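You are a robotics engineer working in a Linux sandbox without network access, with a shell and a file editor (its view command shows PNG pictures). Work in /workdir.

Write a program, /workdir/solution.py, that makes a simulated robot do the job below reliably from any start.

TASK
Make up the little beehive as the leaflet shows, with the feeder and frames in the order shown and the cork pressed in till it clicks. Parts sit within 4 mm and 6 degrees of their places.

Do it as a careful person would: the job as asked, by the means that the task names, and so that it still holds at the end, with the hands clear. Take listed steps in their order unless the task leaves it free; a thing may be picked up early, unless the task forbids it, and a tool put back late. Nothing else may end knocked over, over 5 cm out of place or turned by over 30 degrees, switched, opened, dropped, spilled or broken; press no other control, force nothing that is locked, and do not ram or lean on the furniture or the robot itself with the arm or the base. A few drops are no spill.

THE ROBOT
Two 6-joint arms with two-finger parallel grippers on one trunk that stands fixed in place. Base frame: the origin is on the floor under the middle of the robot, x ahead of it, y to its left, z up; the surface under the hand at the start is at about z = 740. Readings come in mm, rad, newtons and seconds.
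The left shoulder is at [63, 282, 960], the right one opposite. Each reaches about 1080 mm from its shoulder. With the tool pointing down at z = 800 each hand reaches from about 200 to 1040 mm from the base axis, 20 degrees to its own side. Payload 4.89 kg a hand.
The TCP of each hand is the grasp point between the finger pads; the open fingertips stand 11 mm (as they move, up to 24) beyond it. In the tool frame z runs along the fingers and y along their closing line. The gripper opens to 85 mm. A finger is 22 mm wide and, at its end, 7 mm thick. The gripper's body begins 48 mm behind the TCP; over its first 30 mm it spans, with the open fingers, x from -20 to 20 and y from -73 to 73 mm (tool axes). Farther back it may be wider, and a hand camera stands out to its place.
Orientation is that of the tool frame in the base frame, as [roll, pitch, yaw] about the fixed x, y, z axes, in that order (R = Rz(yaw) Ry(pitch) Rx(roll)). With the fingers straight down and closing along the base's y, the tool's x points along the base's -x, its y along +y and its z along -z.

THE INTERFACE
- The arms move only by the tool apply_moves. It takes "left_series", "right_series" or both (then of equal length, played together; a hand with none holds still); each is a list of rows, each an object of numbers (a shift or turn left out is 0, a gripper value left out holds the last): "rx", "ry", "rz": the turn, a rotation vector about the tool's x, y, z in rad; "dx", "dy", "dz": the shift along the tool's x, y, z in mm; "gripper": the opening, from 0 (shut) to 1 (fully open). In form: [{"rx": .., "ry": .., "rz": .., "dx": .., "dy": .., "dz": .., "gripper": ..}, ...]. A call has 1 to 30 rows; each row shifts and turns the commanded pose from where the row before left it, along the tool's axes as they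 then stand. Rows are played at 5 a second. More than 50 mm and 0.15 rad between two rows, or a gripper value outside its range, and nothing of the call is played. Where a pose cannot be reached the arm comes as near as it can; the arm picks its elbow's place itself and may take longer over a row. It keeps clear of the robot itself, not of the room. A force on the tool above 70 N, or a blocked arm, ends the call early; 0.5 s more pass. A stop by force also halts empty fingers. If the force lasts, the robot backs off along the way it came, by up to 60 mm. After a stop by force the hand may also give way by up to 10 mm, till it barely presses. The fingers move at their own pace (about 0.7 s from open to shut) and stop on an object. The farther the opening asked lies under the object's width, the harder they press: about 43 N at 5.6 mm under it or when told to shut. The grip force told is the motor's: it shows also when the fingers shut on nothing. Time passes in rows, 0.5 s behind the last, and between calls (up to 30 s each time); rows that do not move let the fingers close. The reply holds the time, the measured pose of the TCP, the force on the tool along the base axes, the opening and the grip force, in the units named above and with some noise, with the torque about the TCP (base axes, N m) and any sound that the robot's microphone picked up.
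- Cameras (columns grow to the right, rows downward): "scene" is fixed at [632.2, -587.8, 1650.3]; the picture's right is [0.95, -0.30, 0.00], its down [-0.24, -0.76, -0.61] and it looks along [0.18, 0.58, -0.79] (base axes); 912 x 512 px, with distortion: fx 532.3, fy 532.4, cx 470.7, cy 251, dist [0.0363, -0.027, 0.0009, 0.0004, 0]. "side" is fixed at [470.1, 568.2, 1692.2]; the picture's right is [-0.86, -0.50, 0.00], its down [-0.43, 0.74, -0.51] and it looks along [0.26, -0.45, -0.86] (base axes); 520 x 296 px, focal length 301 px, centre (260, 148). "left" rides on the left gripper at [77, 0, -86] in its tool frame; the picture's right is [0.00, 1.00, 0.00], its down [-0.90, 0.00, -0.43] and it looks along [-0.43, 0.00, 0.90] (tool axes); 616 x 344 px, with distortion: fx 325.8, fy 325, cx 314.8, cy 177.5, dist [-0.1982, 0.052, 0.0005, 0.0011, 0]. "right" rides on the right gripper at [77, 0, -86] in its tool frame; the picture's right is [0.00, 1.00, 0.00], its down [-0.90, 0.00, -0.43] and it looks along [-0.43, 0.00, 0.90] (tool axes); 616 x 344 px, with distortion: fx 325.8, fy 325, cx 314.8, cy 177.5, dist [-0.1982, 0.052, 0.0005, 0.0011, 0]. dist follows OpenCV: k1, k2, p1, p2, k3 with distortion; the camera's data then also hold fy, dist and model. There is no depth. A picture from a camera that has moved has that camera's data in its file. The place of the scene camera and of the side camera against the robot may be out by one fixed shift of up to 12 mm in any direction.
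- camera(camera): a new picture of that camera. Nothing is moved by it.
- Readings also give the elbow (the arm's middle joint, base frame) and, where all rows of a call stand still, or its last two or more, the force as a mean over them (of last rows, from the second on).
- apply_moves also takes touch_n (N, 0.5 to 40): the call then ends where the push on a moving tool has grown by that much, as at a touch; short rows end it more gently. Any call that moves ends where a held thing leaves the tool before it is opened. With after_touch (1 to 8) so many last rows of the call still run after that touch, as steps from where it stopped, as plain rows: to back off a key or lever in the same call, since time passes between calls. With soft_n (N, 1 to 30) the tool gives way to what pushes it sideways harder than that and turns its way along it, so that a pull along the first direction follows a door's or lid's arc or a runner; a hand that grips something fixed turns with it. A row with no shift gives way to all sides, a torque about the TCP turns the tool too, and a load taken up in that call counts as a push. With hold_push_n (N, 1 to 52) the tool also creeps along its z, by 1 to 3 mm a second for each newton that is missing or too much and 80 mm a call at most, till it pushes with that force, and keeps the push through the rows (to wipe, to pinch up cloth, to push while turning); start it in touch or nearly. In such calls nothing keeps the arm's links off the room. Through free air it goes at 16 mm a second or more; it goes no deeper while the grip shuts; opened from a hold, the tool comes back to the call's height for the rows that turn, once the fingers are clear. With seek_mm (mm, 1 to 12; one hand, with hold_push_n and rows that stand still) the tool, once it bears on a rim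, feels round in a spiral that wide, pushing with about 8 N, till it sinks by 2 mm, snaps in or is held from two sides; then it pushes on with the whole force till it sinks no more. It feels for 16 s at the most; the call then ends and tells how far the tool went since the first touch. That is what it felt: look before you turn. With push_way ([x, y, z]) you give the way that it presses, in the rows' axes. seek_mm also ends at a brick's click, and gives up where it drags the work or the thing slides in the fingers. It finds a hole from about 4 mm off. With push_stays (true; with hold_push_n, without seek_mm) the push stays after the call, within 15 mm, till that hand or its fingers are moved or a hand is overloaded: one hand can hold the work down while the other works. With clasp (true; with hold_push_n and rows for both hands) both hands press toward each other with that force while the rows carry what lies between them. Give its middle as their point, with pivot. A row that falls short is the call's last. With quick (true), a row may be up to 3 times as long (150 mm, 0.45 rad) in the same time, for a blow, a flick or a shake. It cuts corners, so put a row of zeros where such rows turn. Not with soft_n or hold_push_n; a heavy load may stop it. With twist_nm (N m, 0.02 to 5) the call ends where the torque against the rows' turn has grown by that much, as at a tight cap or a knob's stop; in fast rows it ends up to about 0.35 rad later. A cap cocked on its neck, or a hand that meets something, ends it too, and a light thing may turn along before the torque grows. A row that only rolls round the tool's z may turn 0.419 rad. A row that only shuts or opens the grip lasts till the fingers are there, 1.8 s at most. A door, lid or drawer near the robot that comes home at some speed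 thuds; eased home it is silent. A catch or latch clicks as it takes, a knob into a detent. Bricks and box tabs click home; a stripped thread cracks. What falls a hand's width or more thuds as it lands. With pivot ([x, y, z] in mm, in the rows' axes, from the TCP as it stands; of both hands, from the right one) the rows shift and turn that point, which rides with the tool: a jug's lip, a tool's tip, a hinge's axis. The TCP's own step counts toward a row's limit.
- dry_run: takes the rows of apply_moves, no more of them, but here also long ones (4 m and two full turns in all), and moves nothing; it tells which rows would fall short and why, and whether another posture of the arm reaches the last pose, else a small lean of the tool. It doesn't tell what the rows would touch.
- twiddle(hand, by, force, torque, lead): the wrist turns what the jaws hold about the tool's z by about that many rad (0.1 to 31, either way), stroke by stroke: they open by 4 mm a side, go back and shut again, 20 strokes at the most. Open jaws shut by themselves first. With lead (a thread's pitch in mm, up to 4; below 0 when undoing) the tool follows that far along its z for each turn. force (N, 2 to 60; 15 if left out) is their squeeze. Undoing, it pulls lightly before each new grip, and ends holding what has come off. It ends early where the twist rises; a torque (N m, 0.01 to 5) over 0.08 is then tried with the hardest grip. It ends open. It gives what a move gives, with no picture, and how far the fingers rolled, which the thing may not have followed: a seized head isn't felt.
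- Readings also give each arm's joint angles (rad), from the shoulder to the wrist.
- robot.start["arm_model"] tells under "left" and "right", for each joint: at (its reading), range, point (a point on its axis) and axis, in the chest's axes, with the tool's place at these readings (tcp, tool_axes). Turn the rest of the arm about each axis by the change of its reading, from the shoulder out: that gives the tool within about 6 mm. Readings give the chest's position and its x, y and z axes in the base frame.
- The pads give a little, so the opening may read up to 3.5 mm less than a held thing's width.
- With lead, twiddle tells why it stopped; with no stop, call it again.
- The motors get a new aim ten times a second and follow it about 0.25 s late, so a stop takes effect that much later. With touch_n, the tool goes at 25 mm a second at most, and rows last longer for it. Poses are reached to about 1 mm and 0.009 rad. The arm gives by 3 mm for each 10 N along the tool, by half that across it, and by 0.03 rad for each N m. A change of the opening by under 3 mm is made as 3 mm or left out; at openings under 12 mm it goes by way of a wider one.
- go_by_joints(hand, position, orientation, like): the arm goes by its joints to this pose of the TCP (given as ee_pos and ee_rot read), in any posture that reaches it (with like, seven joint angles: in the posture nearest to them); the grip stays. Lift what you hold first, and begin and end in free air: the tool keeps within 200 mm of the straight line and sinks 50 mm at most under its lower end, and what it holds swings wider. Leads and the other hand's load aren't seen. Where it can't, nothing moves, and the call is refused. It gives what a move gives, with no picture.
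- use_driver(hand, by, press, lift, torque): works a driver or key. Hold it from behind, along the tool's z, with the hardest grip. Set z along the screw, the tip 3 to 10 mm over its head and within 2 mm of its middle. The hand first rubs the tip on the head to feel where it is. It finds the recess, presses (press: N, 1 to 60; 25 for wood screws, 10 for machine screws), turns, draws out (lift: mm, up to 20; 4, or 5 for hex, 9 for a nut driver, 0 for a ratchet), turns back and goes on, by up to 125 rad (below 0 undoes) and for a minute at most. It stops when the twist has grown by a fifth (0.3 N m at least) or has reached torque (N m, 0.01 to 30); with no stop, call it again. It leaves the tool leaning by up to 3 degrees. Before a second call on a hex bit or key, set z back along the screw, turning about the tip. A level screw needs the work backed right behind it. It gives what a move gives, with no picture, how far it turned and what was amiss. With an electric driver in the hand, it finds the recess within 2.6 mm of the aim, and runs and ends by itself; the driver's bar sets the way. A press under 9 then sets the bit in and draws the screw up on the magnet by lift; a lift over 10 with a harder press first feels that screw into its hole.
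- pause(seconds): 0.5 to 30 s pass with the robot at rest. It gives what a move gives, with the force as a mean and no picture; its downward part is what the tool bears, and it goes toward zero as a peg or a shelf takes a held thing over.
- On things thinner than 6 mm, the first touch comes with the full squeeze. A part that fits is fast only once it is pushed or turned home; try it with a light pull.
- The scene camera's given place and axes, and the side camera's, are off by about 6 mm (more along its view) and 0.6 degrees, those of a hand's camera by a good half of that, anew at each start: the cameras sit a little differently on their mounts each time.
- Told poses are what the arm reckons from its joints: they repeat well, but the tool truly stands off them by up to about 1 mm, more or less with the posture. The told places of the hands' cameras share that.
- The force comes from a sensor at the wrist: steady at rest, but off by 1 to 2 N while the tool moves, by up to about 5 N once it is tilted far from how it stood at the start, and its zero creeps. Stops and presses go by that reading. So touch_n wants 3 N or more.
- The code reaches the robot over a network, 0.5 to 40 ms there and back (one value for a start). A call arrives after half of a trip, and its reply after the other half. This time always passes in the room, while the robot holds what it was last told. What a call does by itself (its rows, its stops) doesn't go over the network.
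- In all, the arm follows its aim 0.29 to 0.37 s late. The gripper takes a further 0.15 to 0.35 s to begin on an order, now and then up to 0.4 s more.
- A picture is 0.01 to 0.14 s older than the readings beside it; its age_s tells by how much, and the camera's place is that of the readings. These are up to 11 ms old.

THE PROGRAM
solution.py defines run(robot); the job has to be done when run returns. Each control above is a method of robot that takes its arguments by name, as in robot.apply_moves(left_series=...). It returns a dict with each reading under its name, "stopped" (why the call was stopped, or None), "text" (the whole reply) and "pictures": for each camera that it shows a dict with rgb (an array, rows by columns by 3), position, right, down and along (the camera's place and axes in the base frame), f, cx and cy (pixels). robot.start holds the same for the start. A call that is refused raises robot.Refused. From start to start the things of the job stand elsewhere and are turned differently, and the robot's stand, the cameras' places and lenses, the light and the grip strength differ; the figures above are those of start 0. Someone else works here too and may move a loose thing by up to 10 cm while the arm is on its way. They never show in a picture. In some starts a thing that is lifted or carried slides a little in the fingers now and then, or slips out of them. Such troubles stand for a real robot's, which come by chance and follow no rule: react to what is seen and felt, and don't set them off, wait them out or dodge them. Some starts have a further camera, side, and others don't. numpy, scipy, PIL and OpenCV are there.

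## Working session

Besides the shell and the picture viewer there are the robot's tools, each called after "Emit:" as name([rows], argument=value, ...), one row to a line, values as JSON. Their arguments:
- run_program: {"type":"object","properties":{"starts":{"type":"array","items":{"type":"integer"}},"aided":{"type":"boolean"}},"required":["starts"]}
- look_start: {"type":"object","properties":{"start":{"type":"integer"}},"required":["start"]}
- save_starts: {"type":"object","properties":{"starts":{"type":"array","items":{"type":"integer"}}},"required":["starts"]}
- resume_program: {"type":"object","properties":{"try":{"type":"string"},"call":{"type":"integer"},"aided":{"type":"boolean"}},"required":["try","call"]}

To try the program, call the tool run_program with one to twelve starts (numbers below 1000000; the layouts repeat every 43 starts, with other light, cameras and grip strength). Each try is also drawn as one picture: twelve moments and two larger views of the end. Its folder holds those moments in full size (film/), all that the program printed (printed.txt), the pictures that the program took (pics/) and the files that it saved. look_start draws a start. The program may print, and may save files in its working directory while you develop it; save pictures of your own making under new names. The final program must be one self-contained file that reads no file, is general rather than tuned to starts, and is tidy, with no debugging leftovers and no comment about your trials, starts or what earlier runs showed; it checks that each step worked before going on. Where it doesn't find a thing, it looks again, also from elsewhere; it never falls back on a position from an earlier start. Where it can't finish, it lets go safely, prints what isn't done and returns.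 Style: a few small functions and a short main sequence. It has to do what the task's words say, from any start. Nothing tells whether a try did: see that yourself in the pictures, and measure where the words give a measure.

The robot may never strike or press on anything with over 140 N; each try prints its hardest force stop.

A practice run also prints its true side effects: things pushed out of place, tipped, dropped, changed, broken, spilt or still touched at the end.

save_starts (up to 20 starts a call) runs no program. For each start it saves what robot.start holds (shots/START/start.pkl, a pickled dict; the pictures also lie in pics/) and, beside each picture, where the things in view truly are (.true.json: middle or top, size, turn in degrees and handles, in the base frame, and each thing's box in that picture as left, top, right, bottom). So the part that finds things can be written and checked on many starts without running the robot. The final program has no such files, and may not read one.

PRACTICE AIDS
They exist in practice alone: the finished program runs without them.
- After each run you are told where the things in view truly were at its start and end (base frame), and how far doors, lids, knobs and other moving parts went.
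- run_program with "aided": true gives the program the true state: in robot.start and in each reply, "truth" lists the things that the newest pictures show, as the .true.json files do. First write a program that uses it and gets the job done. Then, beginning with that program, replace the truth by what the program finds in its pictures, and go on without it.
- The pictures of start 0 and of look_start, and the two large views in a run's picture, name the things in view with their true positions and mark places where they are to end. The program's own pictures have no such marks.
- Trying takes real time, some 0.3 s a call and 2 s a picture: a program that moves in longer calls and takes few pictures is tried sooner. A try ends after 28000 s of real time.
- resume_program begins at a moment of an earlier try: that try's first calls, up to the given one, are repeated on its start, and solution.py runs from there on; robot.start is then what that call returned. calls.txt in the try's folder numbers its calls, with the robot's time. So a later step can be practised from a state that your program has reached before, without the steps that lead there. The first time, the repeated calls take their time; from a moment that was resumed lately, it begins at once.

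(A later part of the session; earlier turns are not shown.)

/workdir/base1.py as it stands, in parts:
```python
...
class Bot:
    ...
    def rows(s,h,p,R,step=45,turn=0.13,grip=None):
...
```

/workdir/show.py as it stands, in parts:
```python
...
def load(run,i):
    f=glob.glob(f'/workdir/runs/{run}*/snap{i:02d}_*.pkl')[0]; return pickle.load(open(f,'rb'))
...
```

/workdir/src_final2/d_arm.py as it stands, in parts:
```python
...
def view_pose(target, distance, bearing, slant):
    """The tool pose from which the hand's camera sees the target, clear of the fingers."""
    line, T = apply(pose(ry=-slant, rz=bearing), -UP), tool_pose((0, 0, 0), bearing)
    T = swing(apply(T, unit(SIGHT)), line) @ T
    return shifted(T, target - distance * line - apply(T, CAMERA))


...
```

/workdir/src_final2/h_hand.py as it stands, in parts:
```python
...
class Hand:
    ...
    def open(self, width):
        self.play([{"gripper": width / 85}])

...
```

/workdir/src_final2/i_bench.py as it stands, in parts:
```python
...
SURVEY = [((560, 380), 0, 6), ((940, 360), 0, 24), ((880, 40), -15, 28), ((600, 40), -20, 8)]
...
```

Emit:
run_program(starts=[6001,6004,6008,6011,6015,6018,6022,6025,6029,6032,6036,6039], aided=false)

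```text
start 6001: the program ran to its end; ended at 1011 s after 552 calls; force stops 0; side effects: none; picture: runs/035_start6001/film.png
truly, at the start (base frame, mm): hive floor middle [603.0, 21.0, 766.0], turned 14.0 degrees; entrance bar middle [809.0, -9.0, 748.0], turned -113.0 degrees; hive body middle [551.0, 325.0, 797.0], turned -90.0 degrees; frame feeder middle [765.0, 266.0, 801.0], turned -89.0 degrees; honey frame middle [764.0, 354.0, 800.0], turned -89.0 degrees; brood frame middle [764.0, 398.0, 800.0], turned -89.0 degrees; brood frame middle [765.0, 222.0, 800.0], turned -89.0 degrees; honey frame middle [765.0, 310.0, 800.0], turned -89.0 degrees; crown board middle [544.0, -314.0, 751.0], turned -93.0 degrees; hive roof middle [753.0, -312.0, 782.0], turned -89.0 degrees; cork stopper middle [836.0, 132.0, 753.0], turned 77.0 degrees; frame holder middle [765.0, 310.0, 793.0], turned -89.0 degrees
truly, at the end (base frame, mm): hive floor middle [603.0, 21.0, 766.0], turned 14.0 degrees; entrance bar middle [617.0, -37.0, 772.0], turned -166.0 degrees; hive body middle [599.0, 37.0, 837.0], turned -166.0 degrees; frame feeder middle [525.0, 18.0, 844.0], turned 14.0 degrees; honey frame middle [562.0, 28.0, 843.0], turned -166.0 degrees; brood frame middle [636.0, 47.0, 843.0], turned -166.0 degrees; brood frame middle [599.0, 37.0, 843.0], turned -166.0 degrees; honey frame middle [672.0, 56.0, 843.0], turned 14.0 degrees; crown board middle [600.0, 37.0, 906.0], turned 14.0 degrees; hive roof middle [599.0, 37.0, 929.0], turned -166.0 degrees; cork stopper middle [600.0, 37.0, 919.0], turned -90.0 degrees

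start 6004: the program ran to its end; ended at 915 s after 488 calls; force stops 0; side effects: none; picture: runs/035_start6004/film.png
truly, at the start (base frame, mm): hive floor middle [753.0, -81.0, 766.0], turned 91.0 degrees; entrance bar middle [935.0, -30.0, 748.0], turned -66.0 degrees; hive body middle [715.0, 221.0, 797.0], turned -94.0 degrees; frame feeder middle [1045.0, 26.0, 787.0], turned -1.0 degrees; honey frame middle [917.0, 286.0, 800.0], turned -90.0 degrees; brood frame middle [917.0, 330.0, 800.0], turned -90.0 degrees; brood frame middle [918.0, 154.0, 800.0], turned -90.0 degrees; honey frame middle [918.0, 242.0, 800.0], turned -90.0 degrees; crown board middle [733.0, -446.0, 751.0], turned 91.0 degrees; hive roof middle [950.0, -421.0, 782.0], turned -88.0 degrees; cork stopper middle [893.0, -173.0, 753.0], turned -1.0 degrees; frame holder middle [918.0, 242.0, 793.0], turned -90.0 degrees
truly, at the end (base frame, mm): hive floor middle [753.0, -81.0, 766.0], turned 91.0 degrees; entrance bar middle [813.0, -79.0, 772.0], turned -89.0 degrees; hive body middle [735.0, -80.0, 837.0], turned -89.0 degrees; frame feeder middle [737.0, -156.0, 844.0], turned -89.0 degrees; honey frame middle [736.0, -118.0, 843.0], turned -89.0 degrees; brood frame middle [736.0, -81.0, 843.0], turned -89.0 degrees; brood frame middle [735.0, -43.0, 843.0], turned -89.0 degrees; honey frame middle [734.0, -5.0, 843.0], turned -89.0 degrees; crown board middle [736.0, -80.0, 906.0], turned -89.0 degrees; hive roof middle [736.0, -81.0, 929.0], turned -88.0 degrees; cork stopper middle [736.0, -80.0, 919.0], turned -90.0 degrees

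start 6008: the program ran to its end; ended at 907 s after 479 calls; force stops 0; side effects: none; picture: runs/035_start6008/film.png
truly, at the start (base frame, mm): hive floor middle [618.0, -75.0, 766.0], turned -94.0 degrees; entrance bar middle [778.0, -108.0, 748.0], turned -100.0 degrees; hive body middle [557.0, 214.0, 797.0], turned -87.0 degrees; frame feeder middle [900.0, 149.0, 787.0], turned 175.0 degrees; honey frame middle [765.0, 254.0, 800.0], turned -96.0 degrees; brood frame middle [770.0, 297.0, 800.0], turned -96.0 degrees; brood frame middle [751.0, 123.0, 800.0], turned -96.0 degrees; honey frame middle [761.0, 210.0, 800.0], turned -96.0 degrees; crown board middle [568.0, -419.0, 751.0], turned -83.0 degrees; hive roof middle [801.0, -372.0, 782.0], turned -85.0 degrees; cork stopper middle [879.0, -25.0, 753.0], turned -116.0 degrees; frame holder middle [761.0, 210.0, 793.0], turned -96.0 degrees
truly, at the end (base frame, mm): hive floor middle [619.0, -75.0, 766.0], turned -94.0 degrees; entrance bar middle [559.0, -71.0, 772.0], turned -94.0 degrees; hive body middle [635.0, -77.0, 837.0], turned -94.0 degrees; frame feeder middle [640.0, -1.0, 844.0], turned -94.0 degrees; honey frame middle [638.0, -39.0, 843.0], turned -94.0 degrees; brood frame middle [633.0, -114.0, 843.0], turned -94.0 degrees; brood frame middle [635.0, -77.0, 843.0], turned -94.0 degrees; honey frame middle [630.0, -152.0, 843.0], turned -94.0 degrees; crown board middle [637.0, -77.0, 906.0], turned -94.0 degrees; hive roof middle [636.0, -77.0, 929.0], turned -94.0 degrees; cork stopper middle [637.0, -77.0, 919.0], turned -123.0 degrees

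start 6011: the program ran to its end; ended at 934 s after 512 calls; force stops 0; side effects: none; picture: runs/035_start6011/film.png
truly, at the start (base frame, mm): hive floor middle [638.0, -172.0, 766.0], turned 2.0 degrees; entrance bar middle [929.0, -107.0, 748.0], turned 122.0 degrees; hive body middle [628.0, 103.0, 797.0], turned -94.0 degrees; frame feeder middle [843.0, 141.0, 801.0], turned -99.0 degrees; honey frame middle [856.0, 228.0, 800.0], turned -99.0 degrees; brood frame middle [863.0, 272.0, 800.0], turned -99.0 degrees; brood frame middle [836.0, 98.0, 800.0], turned -99.0 degrees; honey frame middle [849.0, 185.0, 800.0], turned -99.0 degrees; crown board middle [614.0, -487.0, 751.0], turned -94.0 degrees; hive roof middle [821.0, -474.0, 782.0], turned -90.0 degrees; cork stopper middle [823.0, -107.0, 753.0], turned -33.0 degrees; frame holder middle [849.0, 185.0, 793.0], turned -99.0 degrees
truly, at the end (base frame, mm): hive floor middle [638.0, -172.0, 766.0], turned 2.0 degrees; entrance bar middle [639.0, -231.0, 772.0], turned -178.0 degrees; hive body middle [637.0, -154.0, 837.0], turned -178.0 degrees; frame feeder middle [561.0, -157.0, 844.0], turned 2.0 degrees; honey frame middle [598.0, -155.0, 843.0], turned 2.0 degrees; brood frame middle [674.0, -153.0, 843.0], turned 2.0 degrees; brood frame middle [636.0, -154.0, 843.0], turned -178.0 degrees; honey frame middle [712.0, -152.0, 843.0], turned -178.0 degrees; crown board middle [639.0, -155.0, 906.0], turned -179.0 degrees; hive roof middle [638.0, -155.0, 929.0], turned -178.0 degrees; cork stopper middle [639.0, -155.0, 919.0], turned -34.0 degrees

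start 6015: the program ran to its end; ended at 1893 s after 1045 calls; force stops 0; side effects: none; picture: runs/035_start6015/film.png
truly, at the start (base frame, mm): hive floor middle [637.0, 42.0, 766.0], turned 165.0 degrees; entrance bar middle [811.0, 101.0, 748.0], turned -93.0 degrees; hive body middle [574.0, 372.0, 797.0], turned -94.0 degrees; frame feeder middle [881.0, 146.0, 759.0], turned -150.0 degrees; honey frame middle [797.0, 406.0, 800.0], turned -93.0 degrees; brood frame middle [799.0, 450.0, 800.0], turned -93.0 degrees; brood frame middle [790.0, 275.0, 800.0], turned -93.0 degrees; honey frame middle [795.0, 363.0, 800.0], turned -93.0 degrees; crown board middle [569.0, -268.0, 751.0], turned -100.0 degrees; hive roof middle [802.0, -252.0, 782.0], turned -95.0 degrees; cork stopper middle [896.0, 61.0, 753.0], turned 42.0 degrees; frame holder middle [795.0, 363.0, 793.0], turned -93.0 degrees
truly, at the end (base frame, mm): hive floor middle [637.0, 42.0, 766.0], turned 166.0 degrees; hive body middle [634.0, 26.0, 837.0], turned -14.0 degrees; frame feeder middle [707.0, 7.0, 844.0], turned 166.0 degrees; honey frame middle [560.0, 45.0, 843.0], turned 165.0 degrees; brood frame middle [597.0, 35.0, 843.0], turned -14.0 degrees; brood frame middle [634.0, 25.0, 843.0], turned 166.0 degrees; honey frame middle [670.0, 17.0, 843.0], turned 166.0 degrees; crown board middle [634.0, 26.0, 906.0], turned 165.0 degrees; hive roof middle [634.0, 26.0, 929.0], turned -14.0 degrees

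start 6018: the program ran to its end; ended at 1272 s after 688 calls; force stops 0; side effects: none; picture: runs/035_start6018/film.png
truly, at the start (base frame, mm): hive floor middle [768.0, -25.0, 766.0], turned -88.0 degrees; entrance bar middle [601.0, -27.0, 748.0], turned 75.0 degrees; hive body middle [677.0, 248.0, 797.0], turned -88.0 degrees; frame feeder middle [1000.0, 189.0, 787.0], turned 4.0 degrees; honey frame middle [864.0, 315.0, 800.0], turned -90.0 degrees; brood frame middle [864.0, 359.0, 800.0], turned -90.0 degrees; brood frame middle [865.0, 183.0, 800.0], turned -90.0 degrees; honey frame middle [865.0, 271.0, 800.0], turned -90.0 degrees; crown board middle [669.0, -368.0, 751.0], turned -93.0 degrees; hive roof middle [910.0, -376.0, 782.0], turned -86.0 degrees; cork stopper middle [971.0, -41.0, 753.0], turned -117.0 degrees
truly, at the end (base frame, mm): hive floor middle [768.0, -25.0, 766.0], turned -88.0 degrees; entrance bar middle [708.0, -26.0, 772.0], turned 92.0 degrees; hive body middle [785.0, -24.0, 837.0], turned -88.0 degrees; frame feeder middle [783.0, 52.0, 844.0], turned 92.0 degrees; honey frame middle [784.0, 13.0, 843.0], turned -88.0 degrees; brood frame middle [786.0, -62.0, 843.0], turned -88.0 degrees; brood frame middle [784.0, -24.0, 843.0], turned -88.0 degrees; honey frame middle [788.0, -100.0, 843.0], turned -88.0 degrees; crown board middle [786.0, -25.0, 906.0], turned -88.0 degrees; hive roof middle [786.0, -25.0, 929.0], turned 92.0 degrees; cork stopper middle [786.0, -25.0, 919.0], turned 153.0 degrees

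start 6022: the program ran to its end; ended at 896 s after 487 calls; force stops 0; side effects: none; picture: runs/035_start6022/film.png
truly, at the start (base frame, mm): hive floor middle [647.0, -87.0, 766.0], turned -177.0 degrees; entrance bar middle [801.0, -69.0, 748.0], turned -89.0 degrees; hive body middle [597.0, 274.0, 797.0], turned 95.0 degrees; frame feeder middle [878.0, 29.0, 794.0], turned -170.0 degrees; honey frame middle [797.0, 268.0, 800.0], turned -93.0 degrees; brood frame middle [799.0, 312.0, 800.0], turned -93.0 degrees; brood frame middle [790.0, 136.0, 800.0], turned -93.0 degrees; honey frame middle [795.0, 224.0, 800.0], turned -93.0 degrees; crown board middle [586.0, -368.0, 751.0], turned -93.0 degrees; hive roof middle [799.0, -357.0, 782.0], turned -86.0 degrees; cork stopper middle [856.0, -121.0, 753.0], turned 160.0 degrees; frame holder middle [795.0, 224.0, 793.0], turned -93.0 degrees
truly, at the end (base frame, mm): hive floor middle [647.0, -87.0, 766.0], turned -177.0 degrees; entrance bar middle [642.0, -27.0, 772.0], turned -176.0 degrees; hive body middle [647.0, -103.0, 837.0], turned 3.0 degrees; frame feeder middle [723.0, -98.0, 844.0], turned -177.0 degrees; honey frame middle [685.0, -102.0, 843.0], turned 3.0 degrees; brood frame middle [610.0, -106.0, 843.0], turned -177.0 degrees; brood frame middle [647.0, -104.0, 843.0], turned -177.0 degrees; honey frame middle [571.0, -107.0, 843.0], turned 3.0 degrees; crown board middle [648.0, -104.0, 906.0], turned -177.0 degrees; hive roof middle [648.0, -103.0, 929.0], turned -177.0 degrees; cork stopper middle [648.0, -104.0, 919.0], turned -78.0 degrees

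start 6025: the program ran to its end; ended at 1094 s after 571 calls; force stops 0; side effects: none; picture: runs/035_start6025/film.png
truly, at the start (base frame, mm): hive floor middle [695.0, -19.0, 766.0], turned -93.0 degrees; entrance bar middle [865.0, -2.0, 748.0], turned -84.0 degrees; hive body middle [640.0, 347.0, 797.0], turned -71.0 degrees; frame feeder middle [928.0, -18.0, 751.0], turned 2.0 degrees; honey frame middle [864.0, 325.0, 800.0], turned -90.0 degrees; brood frame middle [864.0, 369.0, 800.0], turned -90.0 degrees; brood frame middle [864.0, 193.0, 800.0], turned -90.0 degrees; honey frame middle [864.0, 281.0, 800.0], turned -90.0 degrees; crown board middle [610.0, -365.0, 751.0], turned -93.0 degrees; hive roof middle [836.0, -356.0, 782.0], turned -90.0 degrees; cork stopper middle [900.0, -156.0, 753.0], turned -103.0 degrees
truly, at the end (base frame, mm): hive floor middle [695.0, -19.0, 766.0], turned -93.0 degrees; entrance bar middle [637.0, -15.0, 772.0], turned -93.0 degrees; hive body middle [712.0, -21.0, 837.0], turned -93.0 degrees; frame feeder middle [716.0, 55.0, 844.0], turned -94.0 degrees; honey frame middle [714.0, 18.0, 843.0], turned -93.0 degrees; brood frame middle [710.0, -59.0, 843.0], turned -93.0 degrees; brood frame middle [711.0, -21.0, 843.0], turned -93.0 degrees; honey frame middle [707.0, -96.0, 843.0], turned 87.0 degrees; crown board middle [713.0, -22.0, 906.0], turned 87.0 degrees; hive roof middle [712.0, -21.0, 929.0], turned 87.0 degrees; cork stopper middle [713.0, -22.0, 919.0], turned -167.0 degrees

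start 6029: the program ran to its end; ended at 1151 s after 639 calls; force stops 0; side effects: none; picture: runs/035_start6029/film.png
truly, at the start (base frame, mm): hive floor middle [634.0, 51.0, 766.0], turned -95.0 degrees; entrance bar middle [789.0, 79.0, 748.0], turned -92.0 degrees; hive body middle [590.0, 374.0, 797.0], turned -90.0 degrees; frame feeder middle [859.0, -4.0, 751.0], turned 169.0 degrees; honey frame middle [795.0, 426.0, 800.0], turned -98.0 degrees; brood frame middle [802.0, 470.0, 800.0], turned -98.0 degrees; brood frame middle [777.0, 296.0, 800.0], turned -98.0 degrees; honey frame middle [789.0, 383.0, 800.0], turned -98.0 degrees; crown board middle [580.0, -230.0, 751.0], turned -90.0 degrees; hive roof middle [788.0, -263.0, 782.0], turned -93.0 degrees; cork stopper middle [858.0, 174.0, 753.0], turned -23.0 degrees; frame holder middle [789.0, 383.0, 793.0], turned -98.0 degrees
truly, at the end (base frame, mm): hive floor middle [634.0, 51.0, 766.0], turned -95.0 degrees; entrance bar middle [575.0, 56.0, 772.0], turned -95.0 degrees; hive body middle [651.0, 49.0, 837.0], turned -95.0 degrees; frame feeder middle [658.0, 125.0, 844.0], turned -95.0 degrees; honey frame middle [644.0, -26.0, 843.0], turned -95.0 degrees; brood frame middle [647.0, 12.0, 843.0], turned -95.0 degrees; brood frame middle [651.0, 49.0, 843.0], turned -95.0 degrees; honey frame middle [654.0, 87.0, 843.0], turned -95.0 degrees; crown board middle [652.0, 49.0, 906.0], turned 85.0 degrees; hive roof middle [652.0, 49.0, 929.0], turned -95.0 degrees; cork stopper middle [652.0, 49.0, 919.0], turned 58.0 degrees

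start 6032: the program ran to its end; ended at 898 s after 483 calls; force stops 0; side effects: none; picture: runs/035_start6032/film.png
truly, at the start (base frame, mm): hive floor middle [723.0, -23.0, 766.0], turned 162.0 degrees; entrance bar middle [972.0, 10.0, 748.0], turned 94.0 degrees; hive body middle [675.0, 262.0, 797.0], turned -86.0 degrees; frame feeder middle [912.0, 237.0, 801.0], turned -82.0 degrees; honey frame middle [900.0, 324.0, 800.0], turned -82.0 degrees; brood frame middle [894.0, 367.0, 800.0], turned -82.0 degrees; brood frame middle [918.0, 193.0, 800.0], turned -82.0 degrees; honey frame middle [906.0, 280.0, 800.0], turned -82.0 degrees; crown board middle [646.0, -404.0, 751.0], turned -87.0 degrees; hive roof middle [886.0, -294.0, 782.0], turned -1.0 degrees; cork stopper middle [912.0, -79.0, 753.0], turned 87.0 degrees; frame holder middle [906.0, 280.0, 793.0], turned -82.0 degrees
truly, at the end (base frame, mm): hive floor middle [723.0, -23.0, 766.0], turned 163.0 degrees; entrance bar middle [740.0, 34.0, 772.0], turned 163.0 degrees; hive body middle [717.0, -39.0, 837.0], turned 163.0 degrees; frame feeder middle [789.0, -62.0, 844.0], turned 162.0 degrees; honey frame middle [752.0, -51.0, 843.0], turned -17.0 degrees; brood frame middle [716.0, -39.0, 843.0], turned 163.0 degrees; brood frame middle [680.0, -27.0, 843.0], turned 163.0 degrees; honey frame middle [644.0, -16.0, 843.0], turned -17.0 degrees; crown board middle [717.0, -40.0, 906.0], turned 163.0 degrees; hive roof middle [717.0, -40.0, 929.0], turned -17.0 degrees; cork stopper middle [717.0, -40.0, 919.0], turned 40.0 degrees

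start 6036: the program ran to its end; ended at 1074 s after 579 calls; force stops 0; side effects: none; picture: runs/035_start6036/film.png
truly, at the start (base frame, mm): hive floor middle [739.0, -3.0, 766.0], turned -86.0 degrees; entrance bar middle [875.0, 22.0, 748.0], turned 90.0 degrees; hive body middle [703.0, 329.0, 797.0], turned -74.0 degrees; frame feeder middle [922.0, -74.0, 787.0], turned 169.0 degrees; honey frame middle [923.0, 365.0, 800.0], turned -90.0 degrees; brood frame middle [923.0, 409.0, 800.0], turned -90.0 degrees; brood frame middle [924.0, 233.0, 800.0], turned -90.0 degrees; honey frame middle [924.0, 321.0, 800.0], turned -90.0 degrees; crown board middle [694.0, -280.0, 751.0], turned -95.0 degrees; hive roof middle [952.0, -330.0, 782.0], turned 3.0 degrees; cork stopper middle [936.0, 91.0, 753.0], turned 5.0 degrees; frame holder middle [924.0, 321.0, 793.0], turned -90.0 degrees
truly, at the end (base frame, mm): hive floor middle [739.0, -4.0, 766.0], turned -86.0 degrees; entrance bar middle [680.0, -8.0, 772.0], turned 94.0 degrees; hive body middle [756.0, -3.0, 837.0], turned -86.0 degrees; frame feeder middle [750.0, 73.0, 844.0], turned 94.0 degrees; honey frame middle [752.0, 36.0, 843.0], turned -86.0 degrees; brood frame middle [758.0, -40.0, 843.0], turned -86.0 degrees; brood frame middle [755.0, -3.0, 843.0], turned -86.0 degrees; honey frame middle [761.0, -79.0, 843.0], turned -86.0 degrees; crown board middle [757.0, -4.0, 906.0], turned 94.0 degrees; hive roof middle [756.0, -3.0, 929.0], turned 94.0 degrees; cork stopper middle [757.0, -4.0, 919.0], turned -23.0 degrees

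start 6039: the program ran to its end; ended at 920 s after 496 calls; force stops 0; side effects: none; picture: runs/035_start6039/film.png
truly, at the start (base frame, mm): hive floor middle [728.0, -10.0, 766.0], turned -95.0 degrees; entrance bar middle [901.0, -13.0, 748.0], turned -81.0 degrees; hive body middle [664.0, 272.0, 797.0], turned -92.0 degrees; frame feeder middle [876.0, 310.0, 801.0], turned -94.0 degrees; honey frame middle [882.0, 397.0, 800.0], turned -94.0 degrees; brood frame middle [886.0, 441.0, 800.0], turned -94.0 degrees; brood frame middle [872.0, 266.0, 800.0], turned -94.0 degrees; honey frame middle [879.0, 353.0, 800.0], turned -94.0 degrees; crown board middle [667.0, -377.0, 751.0], turned -73.0 degrees; hive roof middle [911.0, -318.0, 782.0], turned 90.0 degrees; cork stopper middle [673.0, -203.0, 753.0], turned 54.0 degrees
truly, at the end (base frame, mm): hive floor middle [728.0, -10.0, 766.0], turned -95.0 degrees; entrance bar middle [670.0, -5.0, 772.0], turned -94.0 degrees; hive body middle [744.0, -11.0, 837.0], turned -95.0 degrees; frame feeder middle [750.0, 65.0, 844.0], turned -95.0 degrees; honey frame middle [738.0, -86.0, 843.0], turned -94.0 degrees; brood frame middle [742.0, -48.0, 843.0], turned -95.0 degrees; brood frame middle [745.0, -10.0, 843.0], turned -95.0 degrees; honey frame middle [747.0, 27.0, 843.0], turned -95.0 degrees; crown board middle [745.0, -11.0, 906.0], turned -95.0 degrees; hive roof middle [745.0, -11.0, 929.0], turned -95.0 degrees; cork stopper middle [745.0, -11.0, 919.0], turned -72.0 degrees
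```

```bash
cd /workdir && python judge.py <<'E'
6001;floor 603 21 766 14;bar 617 -37 772 -166;body 599 37 837 -166;feeder 525 18 844 14;honey 562 28 843 -166;brood 636 47 843 -166;brood 599 37 843 -166;honey 672 56 843 14;crown 600 37 906 14;roof 599 37 929 -166;cork 600 37 919 -90
6004;floor 753 -81 766 91;bar 813 -79 772 -89;body 735 -80 837 -89;feeder 737 -156 844 -89;honey 736 -118 843 -89;brood 736 -81 843 -89;brood 735 -43 843 -89;honey 734 -5 843 -89;crown 736 -80 906 -89;roof 736 -81 929 -88;cork 736 -80 919 -90
6008;floor 619 -75 766 -94;bar 559 -71 772 -94;body 635 -77 837 -94;feeder 640 -1 844 -94;honey 638 -39 843 -94;brood 633 -114 843 -94;brood 635 -77 843 -94;honey 630 -152 843 -94;crown 637 -77 906 -94;roof 636 -77 929 -94;cork 637 -77 919 -123
6011;floor 638 -172 766 2;bar 639 -231 772 -178;body 637 -154 837 -178;feeder 561 -157 844 2;honey 598 -155 843 2;brood 674 -153 843 2;brood 636 -154 843 -178;honey 712 -152 843 -178;crown 639 -155 906 -179;roof 638 -155 929 -178;cork 639 -155 919 -34
6015(bar,cork unseen);floor 637 42 766 166;bar 651.2 99 772 166;body 634 26 837 -14;feeder 707 7 844 166;honey 560 45 843 165;brood 597 35 843 -14;brood 634 25 843 166;honey 670 17 843 166;crown 634 26 906 165;roof 634 26 929 -14;cork 634 26 919 0
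6018;floor 768 -25 766 -88;bar 708 -26 772 92;body 785 -24 837 -88;feeder 783 52 844 92;honey 784 13 843 -88;brood 786 -62 843 -88;brood 784 -24 843 -88;honey 788 -100 843 -88;crown 786 -25 906 -88;roof 786 -25 929 92;cork 786 -25 919 153
6022;floor 647 -87 766 -177;bar 642 -27 772 -176;body 647 -103 837 3;feeder 723 -98 844 -177;honey 685 -102 843 3;brood 610 -106 843 -177;brood 647 -104 843 -177;honey 571 -107 843 3;crown 648 -104 906 -177;roof 648 -103 929 -177;cork 648 -104 919 -78
6025;floor 695 -19 766 -93;bar 637 -15 772 -93;body 712 -21 837 -93;feeder 716 55 844 -94;honey 714 18 843 -93;brood 710 -59 843 -93;brood 711 -21 843 -93;honey 707 -96 843 87;crown 713 -22 906 87;roof 712 -21 929 87;cork 713 -22 919 -167
6029;floor 634 51 766 -95;bar 575 56 772 -95;body 651 49 837 -95;feeder 658 125 844 -95;honey 644 -26 843 -95;brood 647 12 843 -95;brood 651 49 843 -95;honey 654 87 843 -95;crown 652 49 906 85;roof 652 49 929 -95;cork 652 49 919 58
6032;floor 723 -23 766 163;bar 740 34 772 163;body 717 -39 837 163;feeder 789 -62 844 162;honey 752 -51 843 -17;brood 716 -39 843 163;brood 680 -27 843 163;honey 644 -16 843 -17;crown 717 -40 906 163;roof 717 -40 929 -17;cork 717 -40 919 40
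6036;floor 739 -4 766 -86;bar 680 -8 772 94;body 756 -3 837 -86;feeder 750 73 844 94;honey 752 36 843 -86;brood 758 -40 843 -86;brood 755 -3 843 -86;honey 761 -79 843 -86;crown 757 -4 906 94;roof 756 -3 929 94;cork 757 -4 919 -23
6039;floor 728 -10 766 -95;bar 670 -5 772 -94;body 744 -11 837 -95;feeder 750 65 844 -95;honey 738 -86 843 -94;brood 742 -48 843 -95;brood 745 -10 843 -95;honey 747 27 843 -95;crown 745 -11 906 -95;roof 745 -11 929 -95;cork 745 -11 919 -72
E
for d in runs/035_*; do echo "$d: $(cat $d/printed.txt | head -3) snaps: $(grep -c snap $d/calls.txt) thuds: $(grep -c thud $d/calls.txt)"; done; ls runs/035_start6015; head -5 runs/035_start6015/calls.txt
```

```text
6001 GOOD worst crown 1.1 mm, turn 0
6004 GOOD worst body 1.8 mm, turn 1
6008 GOOD worst crown 1.5 mm, turn 0
6011 GOOD worst honey 2.1 mm, turn 1
6015(bar,cork unseen) GOOD worst brood 1.3 mm, turn 1
6018 GOOD worst bar 1.7 mm, turn 0
6022 GOOD worst bar 2.3 mm, turn 1
6025 GOOD worst crown 2.5 mm, turn 1
6029 GOOD worst crown 1.4 mm, turn 0
6032 GOOD worst honey 2.6 mm, turn 1
6036 GOOD worst crown 1.7 mm, turn 0
6039 GOOD worst feeder 1.5 mm, turn 1
runs/035_start6001:  snaps: 0 thuds: 0
runs/035_start6004:  snaps: 0 thuds: 0
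runs/035_start6008:  snaps: 0 thuds: 0
runs/035_start6011:  snaps: 0 thuds: 0
runs/035_start6015:  snaps: 0 thuds: 0
runs/035_start6018:  snaps: 0 thuds: 0
runs/035_start6022:  snaps: 0 thuds: 0
runs/035_start6025:  snaps: 0 thuds: 0
runs/035_start6029:  snaps: 0 thuds: 0
runs/035_start6032:  snaps: 0 thuds: 0
runs/035_start6036:  snaps: 0 thuds: 0
runs/035_start6039:  snaps: 0 thuds: 0
calls.txt
film
film.png
pics
printed.txt
solution.py
1 3.7 s apply_moves
2 3.8 s dry_run
3 6.8 s apply_moves
4 11.1 s apply_moves
5 11.1 s dry_run
```

View /workdir/runs/035_start6015/film.png

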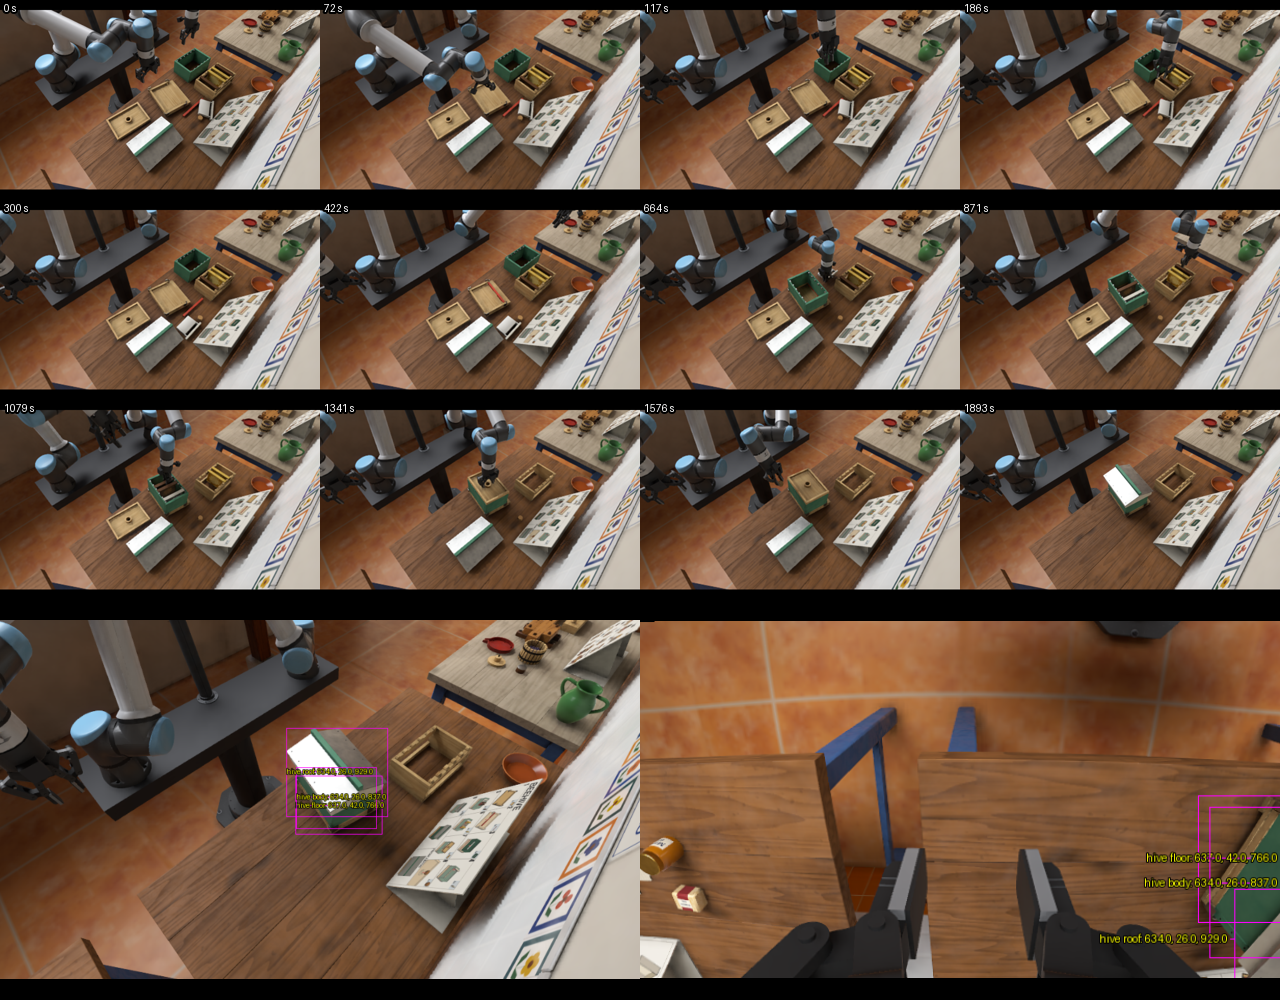

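```bash
cd /workdir && cat pm.py; ls runs/035_start6015/pics | wc -l; ls runs/035_start6015/pics | tail -30; ls runs/035_start6015/film
```

```text
# pm.py RUNDIR scale cols idx... : montage of a run's own pictures, by their order
import sys,glob,cv2,numpy as np
P=sorted(p for p in glob.glob(f'runs/{sys.argv[1]}*/pics/*.png') if '/000_' not in p); sc=float(sys.argv[2]); c=int(sys.argv[3]); ims=[]
for a in sys.argv[4:]:
    p=P[int(a)]; im=cv2.resize(cv2.imread(p),None,fx=sc,fy=sc,interpolation=cv2.INTER_AREA if sc<1 else cv2.INTER_CUBIC); cv2.putText(im,a+' '+p.split('/')[-1][:-4],(4,16),0,.5,(0,255,255),1); ims.append(im)
ims+=[ims[0]*0]*(-len(ims)%c); cv2.imwrite('pics/a.png',np.vstack([np.hstack(ims[i:i+c]) for i in range(0,len(ims),c)]))
490
919_left.json
919_left.png
925_right.json
925_right.png
931_left.json
931_left.png
933_left.json
933_left.png
940_left.json
940_left.png
949_left.json
949_left.png
950_right.json
950_right.png
966_right.json
966_right.png
970_right.json
970_right.png
974_right.json
974_right.png
980_left.json
980_left.png
983_left.json
983_left.png
990_left.json
990_left.png
995_left.json
995_left.png
997_left.json
997_left.png
00_0s.png
01_72s.png
02_117s.png
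03_186s.png
04_300s.png
05_422s.png
06_664s.png
07_871s.png
08_1079s.png
09_1341s.png
10_1576s.png
11_1893s.png
```

```bash
cd /workdir && sed -i "s/P=sorted(p for p in glob.glob(f'runs\/{sys.argv\[1\]}\*\/pics\/\*.png') if '\/000_' not in p)/P=sorted((p for p in glob.glob(f'runs\/{sys.argv[1]}*\/pics\/*.png') if '\/000_' not in p),key=lambda p:int(p.split('\/')[-1].split('_')[0]))/" pm.py && python pm.py 035_start6015 0.5 5 $(seq -30 -1)
```

```text
(no output)
```

View /workdir/pics/a.png

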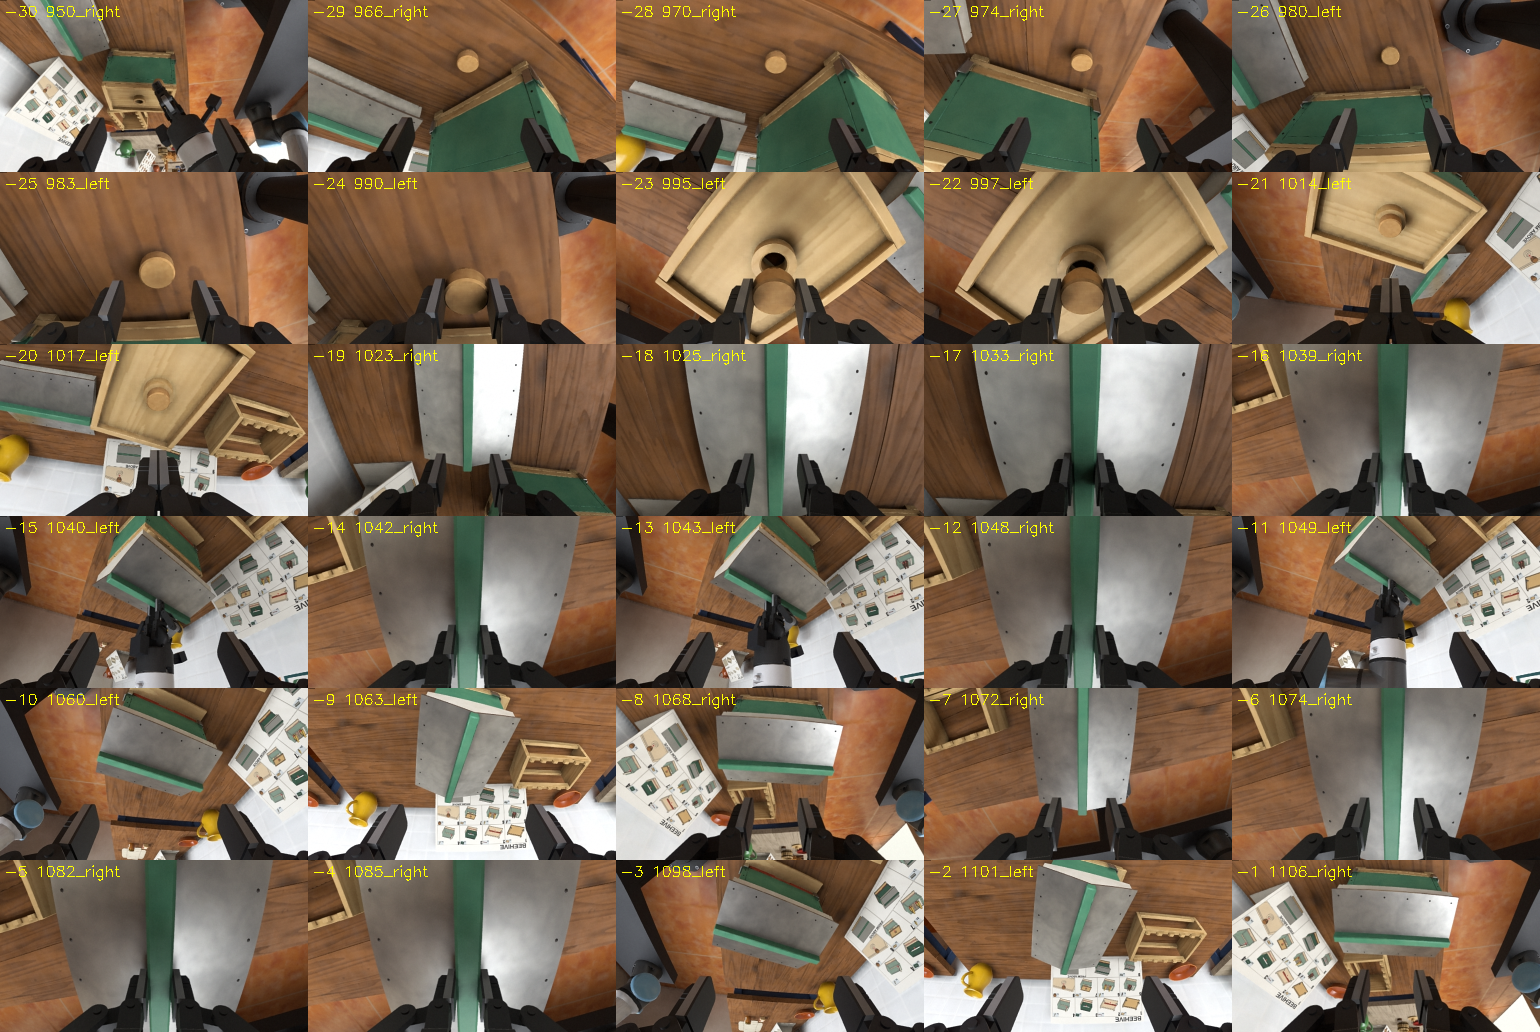

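```bash
cd /workdir && cat > t57.py <<'E'
# where each unaided run surveyed the table (index among its own pictures)
import sys,glob,json,numpy as np, solution as S
for d in sorted(glob.glob(f'runs/{sys.argv[1]}_*')):
    P=sorted((p for p in glob.glob(d+'/pics/*.json') if '/000_' not in p and 'true' not in p),key=lambda p:int(p.split('/')[-1].split('_')[0]))
    J=[json.load(open(p)) for p in P]; out=[]
    for i,j in enumerate(J):
        if 'left' in P[i].split('/')[-1]:
            for aside in (0,12,-12):
                (x,y),b,s=S.SURVEY[0]; T=S.view_pose((x-abs(aside),y+3*aside,S.TABLE),520,b+aside,s)@S.MOUNT
                if np.linalg.norm(T[:3,3]-np.array(j['position']))<6: out.append(i)
    print(d,len(P),'surveys at',out)
E
python t57.py 035; python t57.py 034; head -c 600 runs/035_start6015/pics/1014_left.json
```

```text
{"position": [608.3, 164.9, 1117.6], "right": [0.9834, 0.1814, -0.0037], "down": [0.1248, -0.6619, 0.7391], "along": [0.1316, -0.7273, -0.6735], "f": 325.8, "cx": 314.8, "cy": 177.5, "fy": 325.0, "dist": [-0.1982, 0.052, 0.0005, 0.0011, 0], "model": "radial", "age_s": 0.038}Traceback (most recent call last):
  File "/workdir/t57.py", line 9, in <module>
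    (x,y),b,s=S.SURVEY[0]; T=S.view_pose((x-abs(aside),y+3*aside,S.TABLE),520,b+aside,s)@S.MOUNT
                             ~~~~~~~~~~~~~~~~~~~~~~~~~~~~~~~~~~~~~~~~~~~~~~~~~~~~~~~~~~~^~~~~~~~
ValueError: matmul: Input operand 1 has a mismatch in its core dimension 0, with gufunc signature (n?,k),(k,m?)->(n?,m?) (size 6 is different from 4)
Traceback (most recent call last):
  File "/workdir/t57.py", line 9, in <module>
    (x,y),b,s=S.SURVEY[0]; T=S.view_pose((x-abs(aside),y+3*aside,S.TABLE),520,b+aside,s)@S.MOUNT
                             ~~~~~~~~~~~~~~~~~~~~~~~~~~~~~~~~~~~~~~~~~~~~~~~~~~~~~~~~~~~^~~~~~~~
ValueError: matmul: Input operand 1 has a mismatch in its core dimension 0, with gufunc signature (n?,k),(k,m?)->(n?,m?) (size 6 is different from 4)
```

```bash
cd /workdir && sed -i 's/@S.MOUNT/@S.pose((77,0,-86))/' t57.py && python t57.py 035; python t57.py 034
```

```text
runs/035_start6001 129 surveys at [0, 78]
runs/035_start6004 110 surveys at [0]
runs/035_start6008 109 surveys at [0]
runs/035_start6011 123 surveys at [0, 79]
runs/035_start6015 241 surveys at [0, 13, 49, 118, 190]
runs/035_start6018 158 surveys at [0, 23, 59]
runs/035_start6022 109 surveys at [0]
runs/035_start6025 127 surveys at [0]
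runs/035_start6029 143 surveys at [0, 40]
runs/035_start6032 110 surveys at [0]
runs/035_start6036 131 surveys at [0, 15]
runs/035_start6039 120 surveys at [0, 76]
runs/034_start5000 119 surveys at [0]
runs/034_start5004 111 surveys at [0]
runs/034_start5008 191 surveys at [0, 23, 43, 61, 71, 81, 91, 101, 111, 121, 131, 141, 151, 161, 171, 181]
runs/034_start5012 102 surveys at [0]
runs/034_start5016 136 surveys at [0, 38]
runs/034_start5020 120 surveys at [0, 76]
runs/034_start5024 110 surveys at [0]
runs/034_start5028 121 surveys at [0, 23]
runs/034_start5032 106 surveys at [0]
runs/034_start5036 144 surveys at [0, 23]
runs/034_start5040 149 surveys at [0, 23, 115]
runs/034_start5044 109 surveys at [0]
```

```bash
cd /workdir && cat > t58.py <<'E'
import sys,glob,cv2,numpy as np
L=[a.split(':') for a in sys.argv[1:]]; rows=[]
for run,i in L:
    P=sorted((p for p in glob.glob(f'runs/035_start{run}/pics/*.png') if '/000_' not in p),key=lambda p:int(p.split('/')[-1].split('_')[0])); row=[]
    for k in range(int(i)-5,int(i)):
        im=cv2.resize(cv2.imread(P[k]),None,fx=.5,fy=.5,interpolation=cv2.INTER_AREA); cv2.putText(im,f'{run} {k} '+P[k].split('/')[-1][:-4],(4,16),0,.5,(0,255,255),1); row.append(im)
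    rows.append(np.hstack(row))
cv2.imwrite('pics/a.png',np.vstack(rows))
E
python t58.py 6001:78 6011:79 6018:23 6018:59 6029:40 6036:15 6039:76 && cp pics/a.png pics/b.png && python t58.py 6015:13 6015:49 6015:118 6015:190
```

```text
(no output)
```

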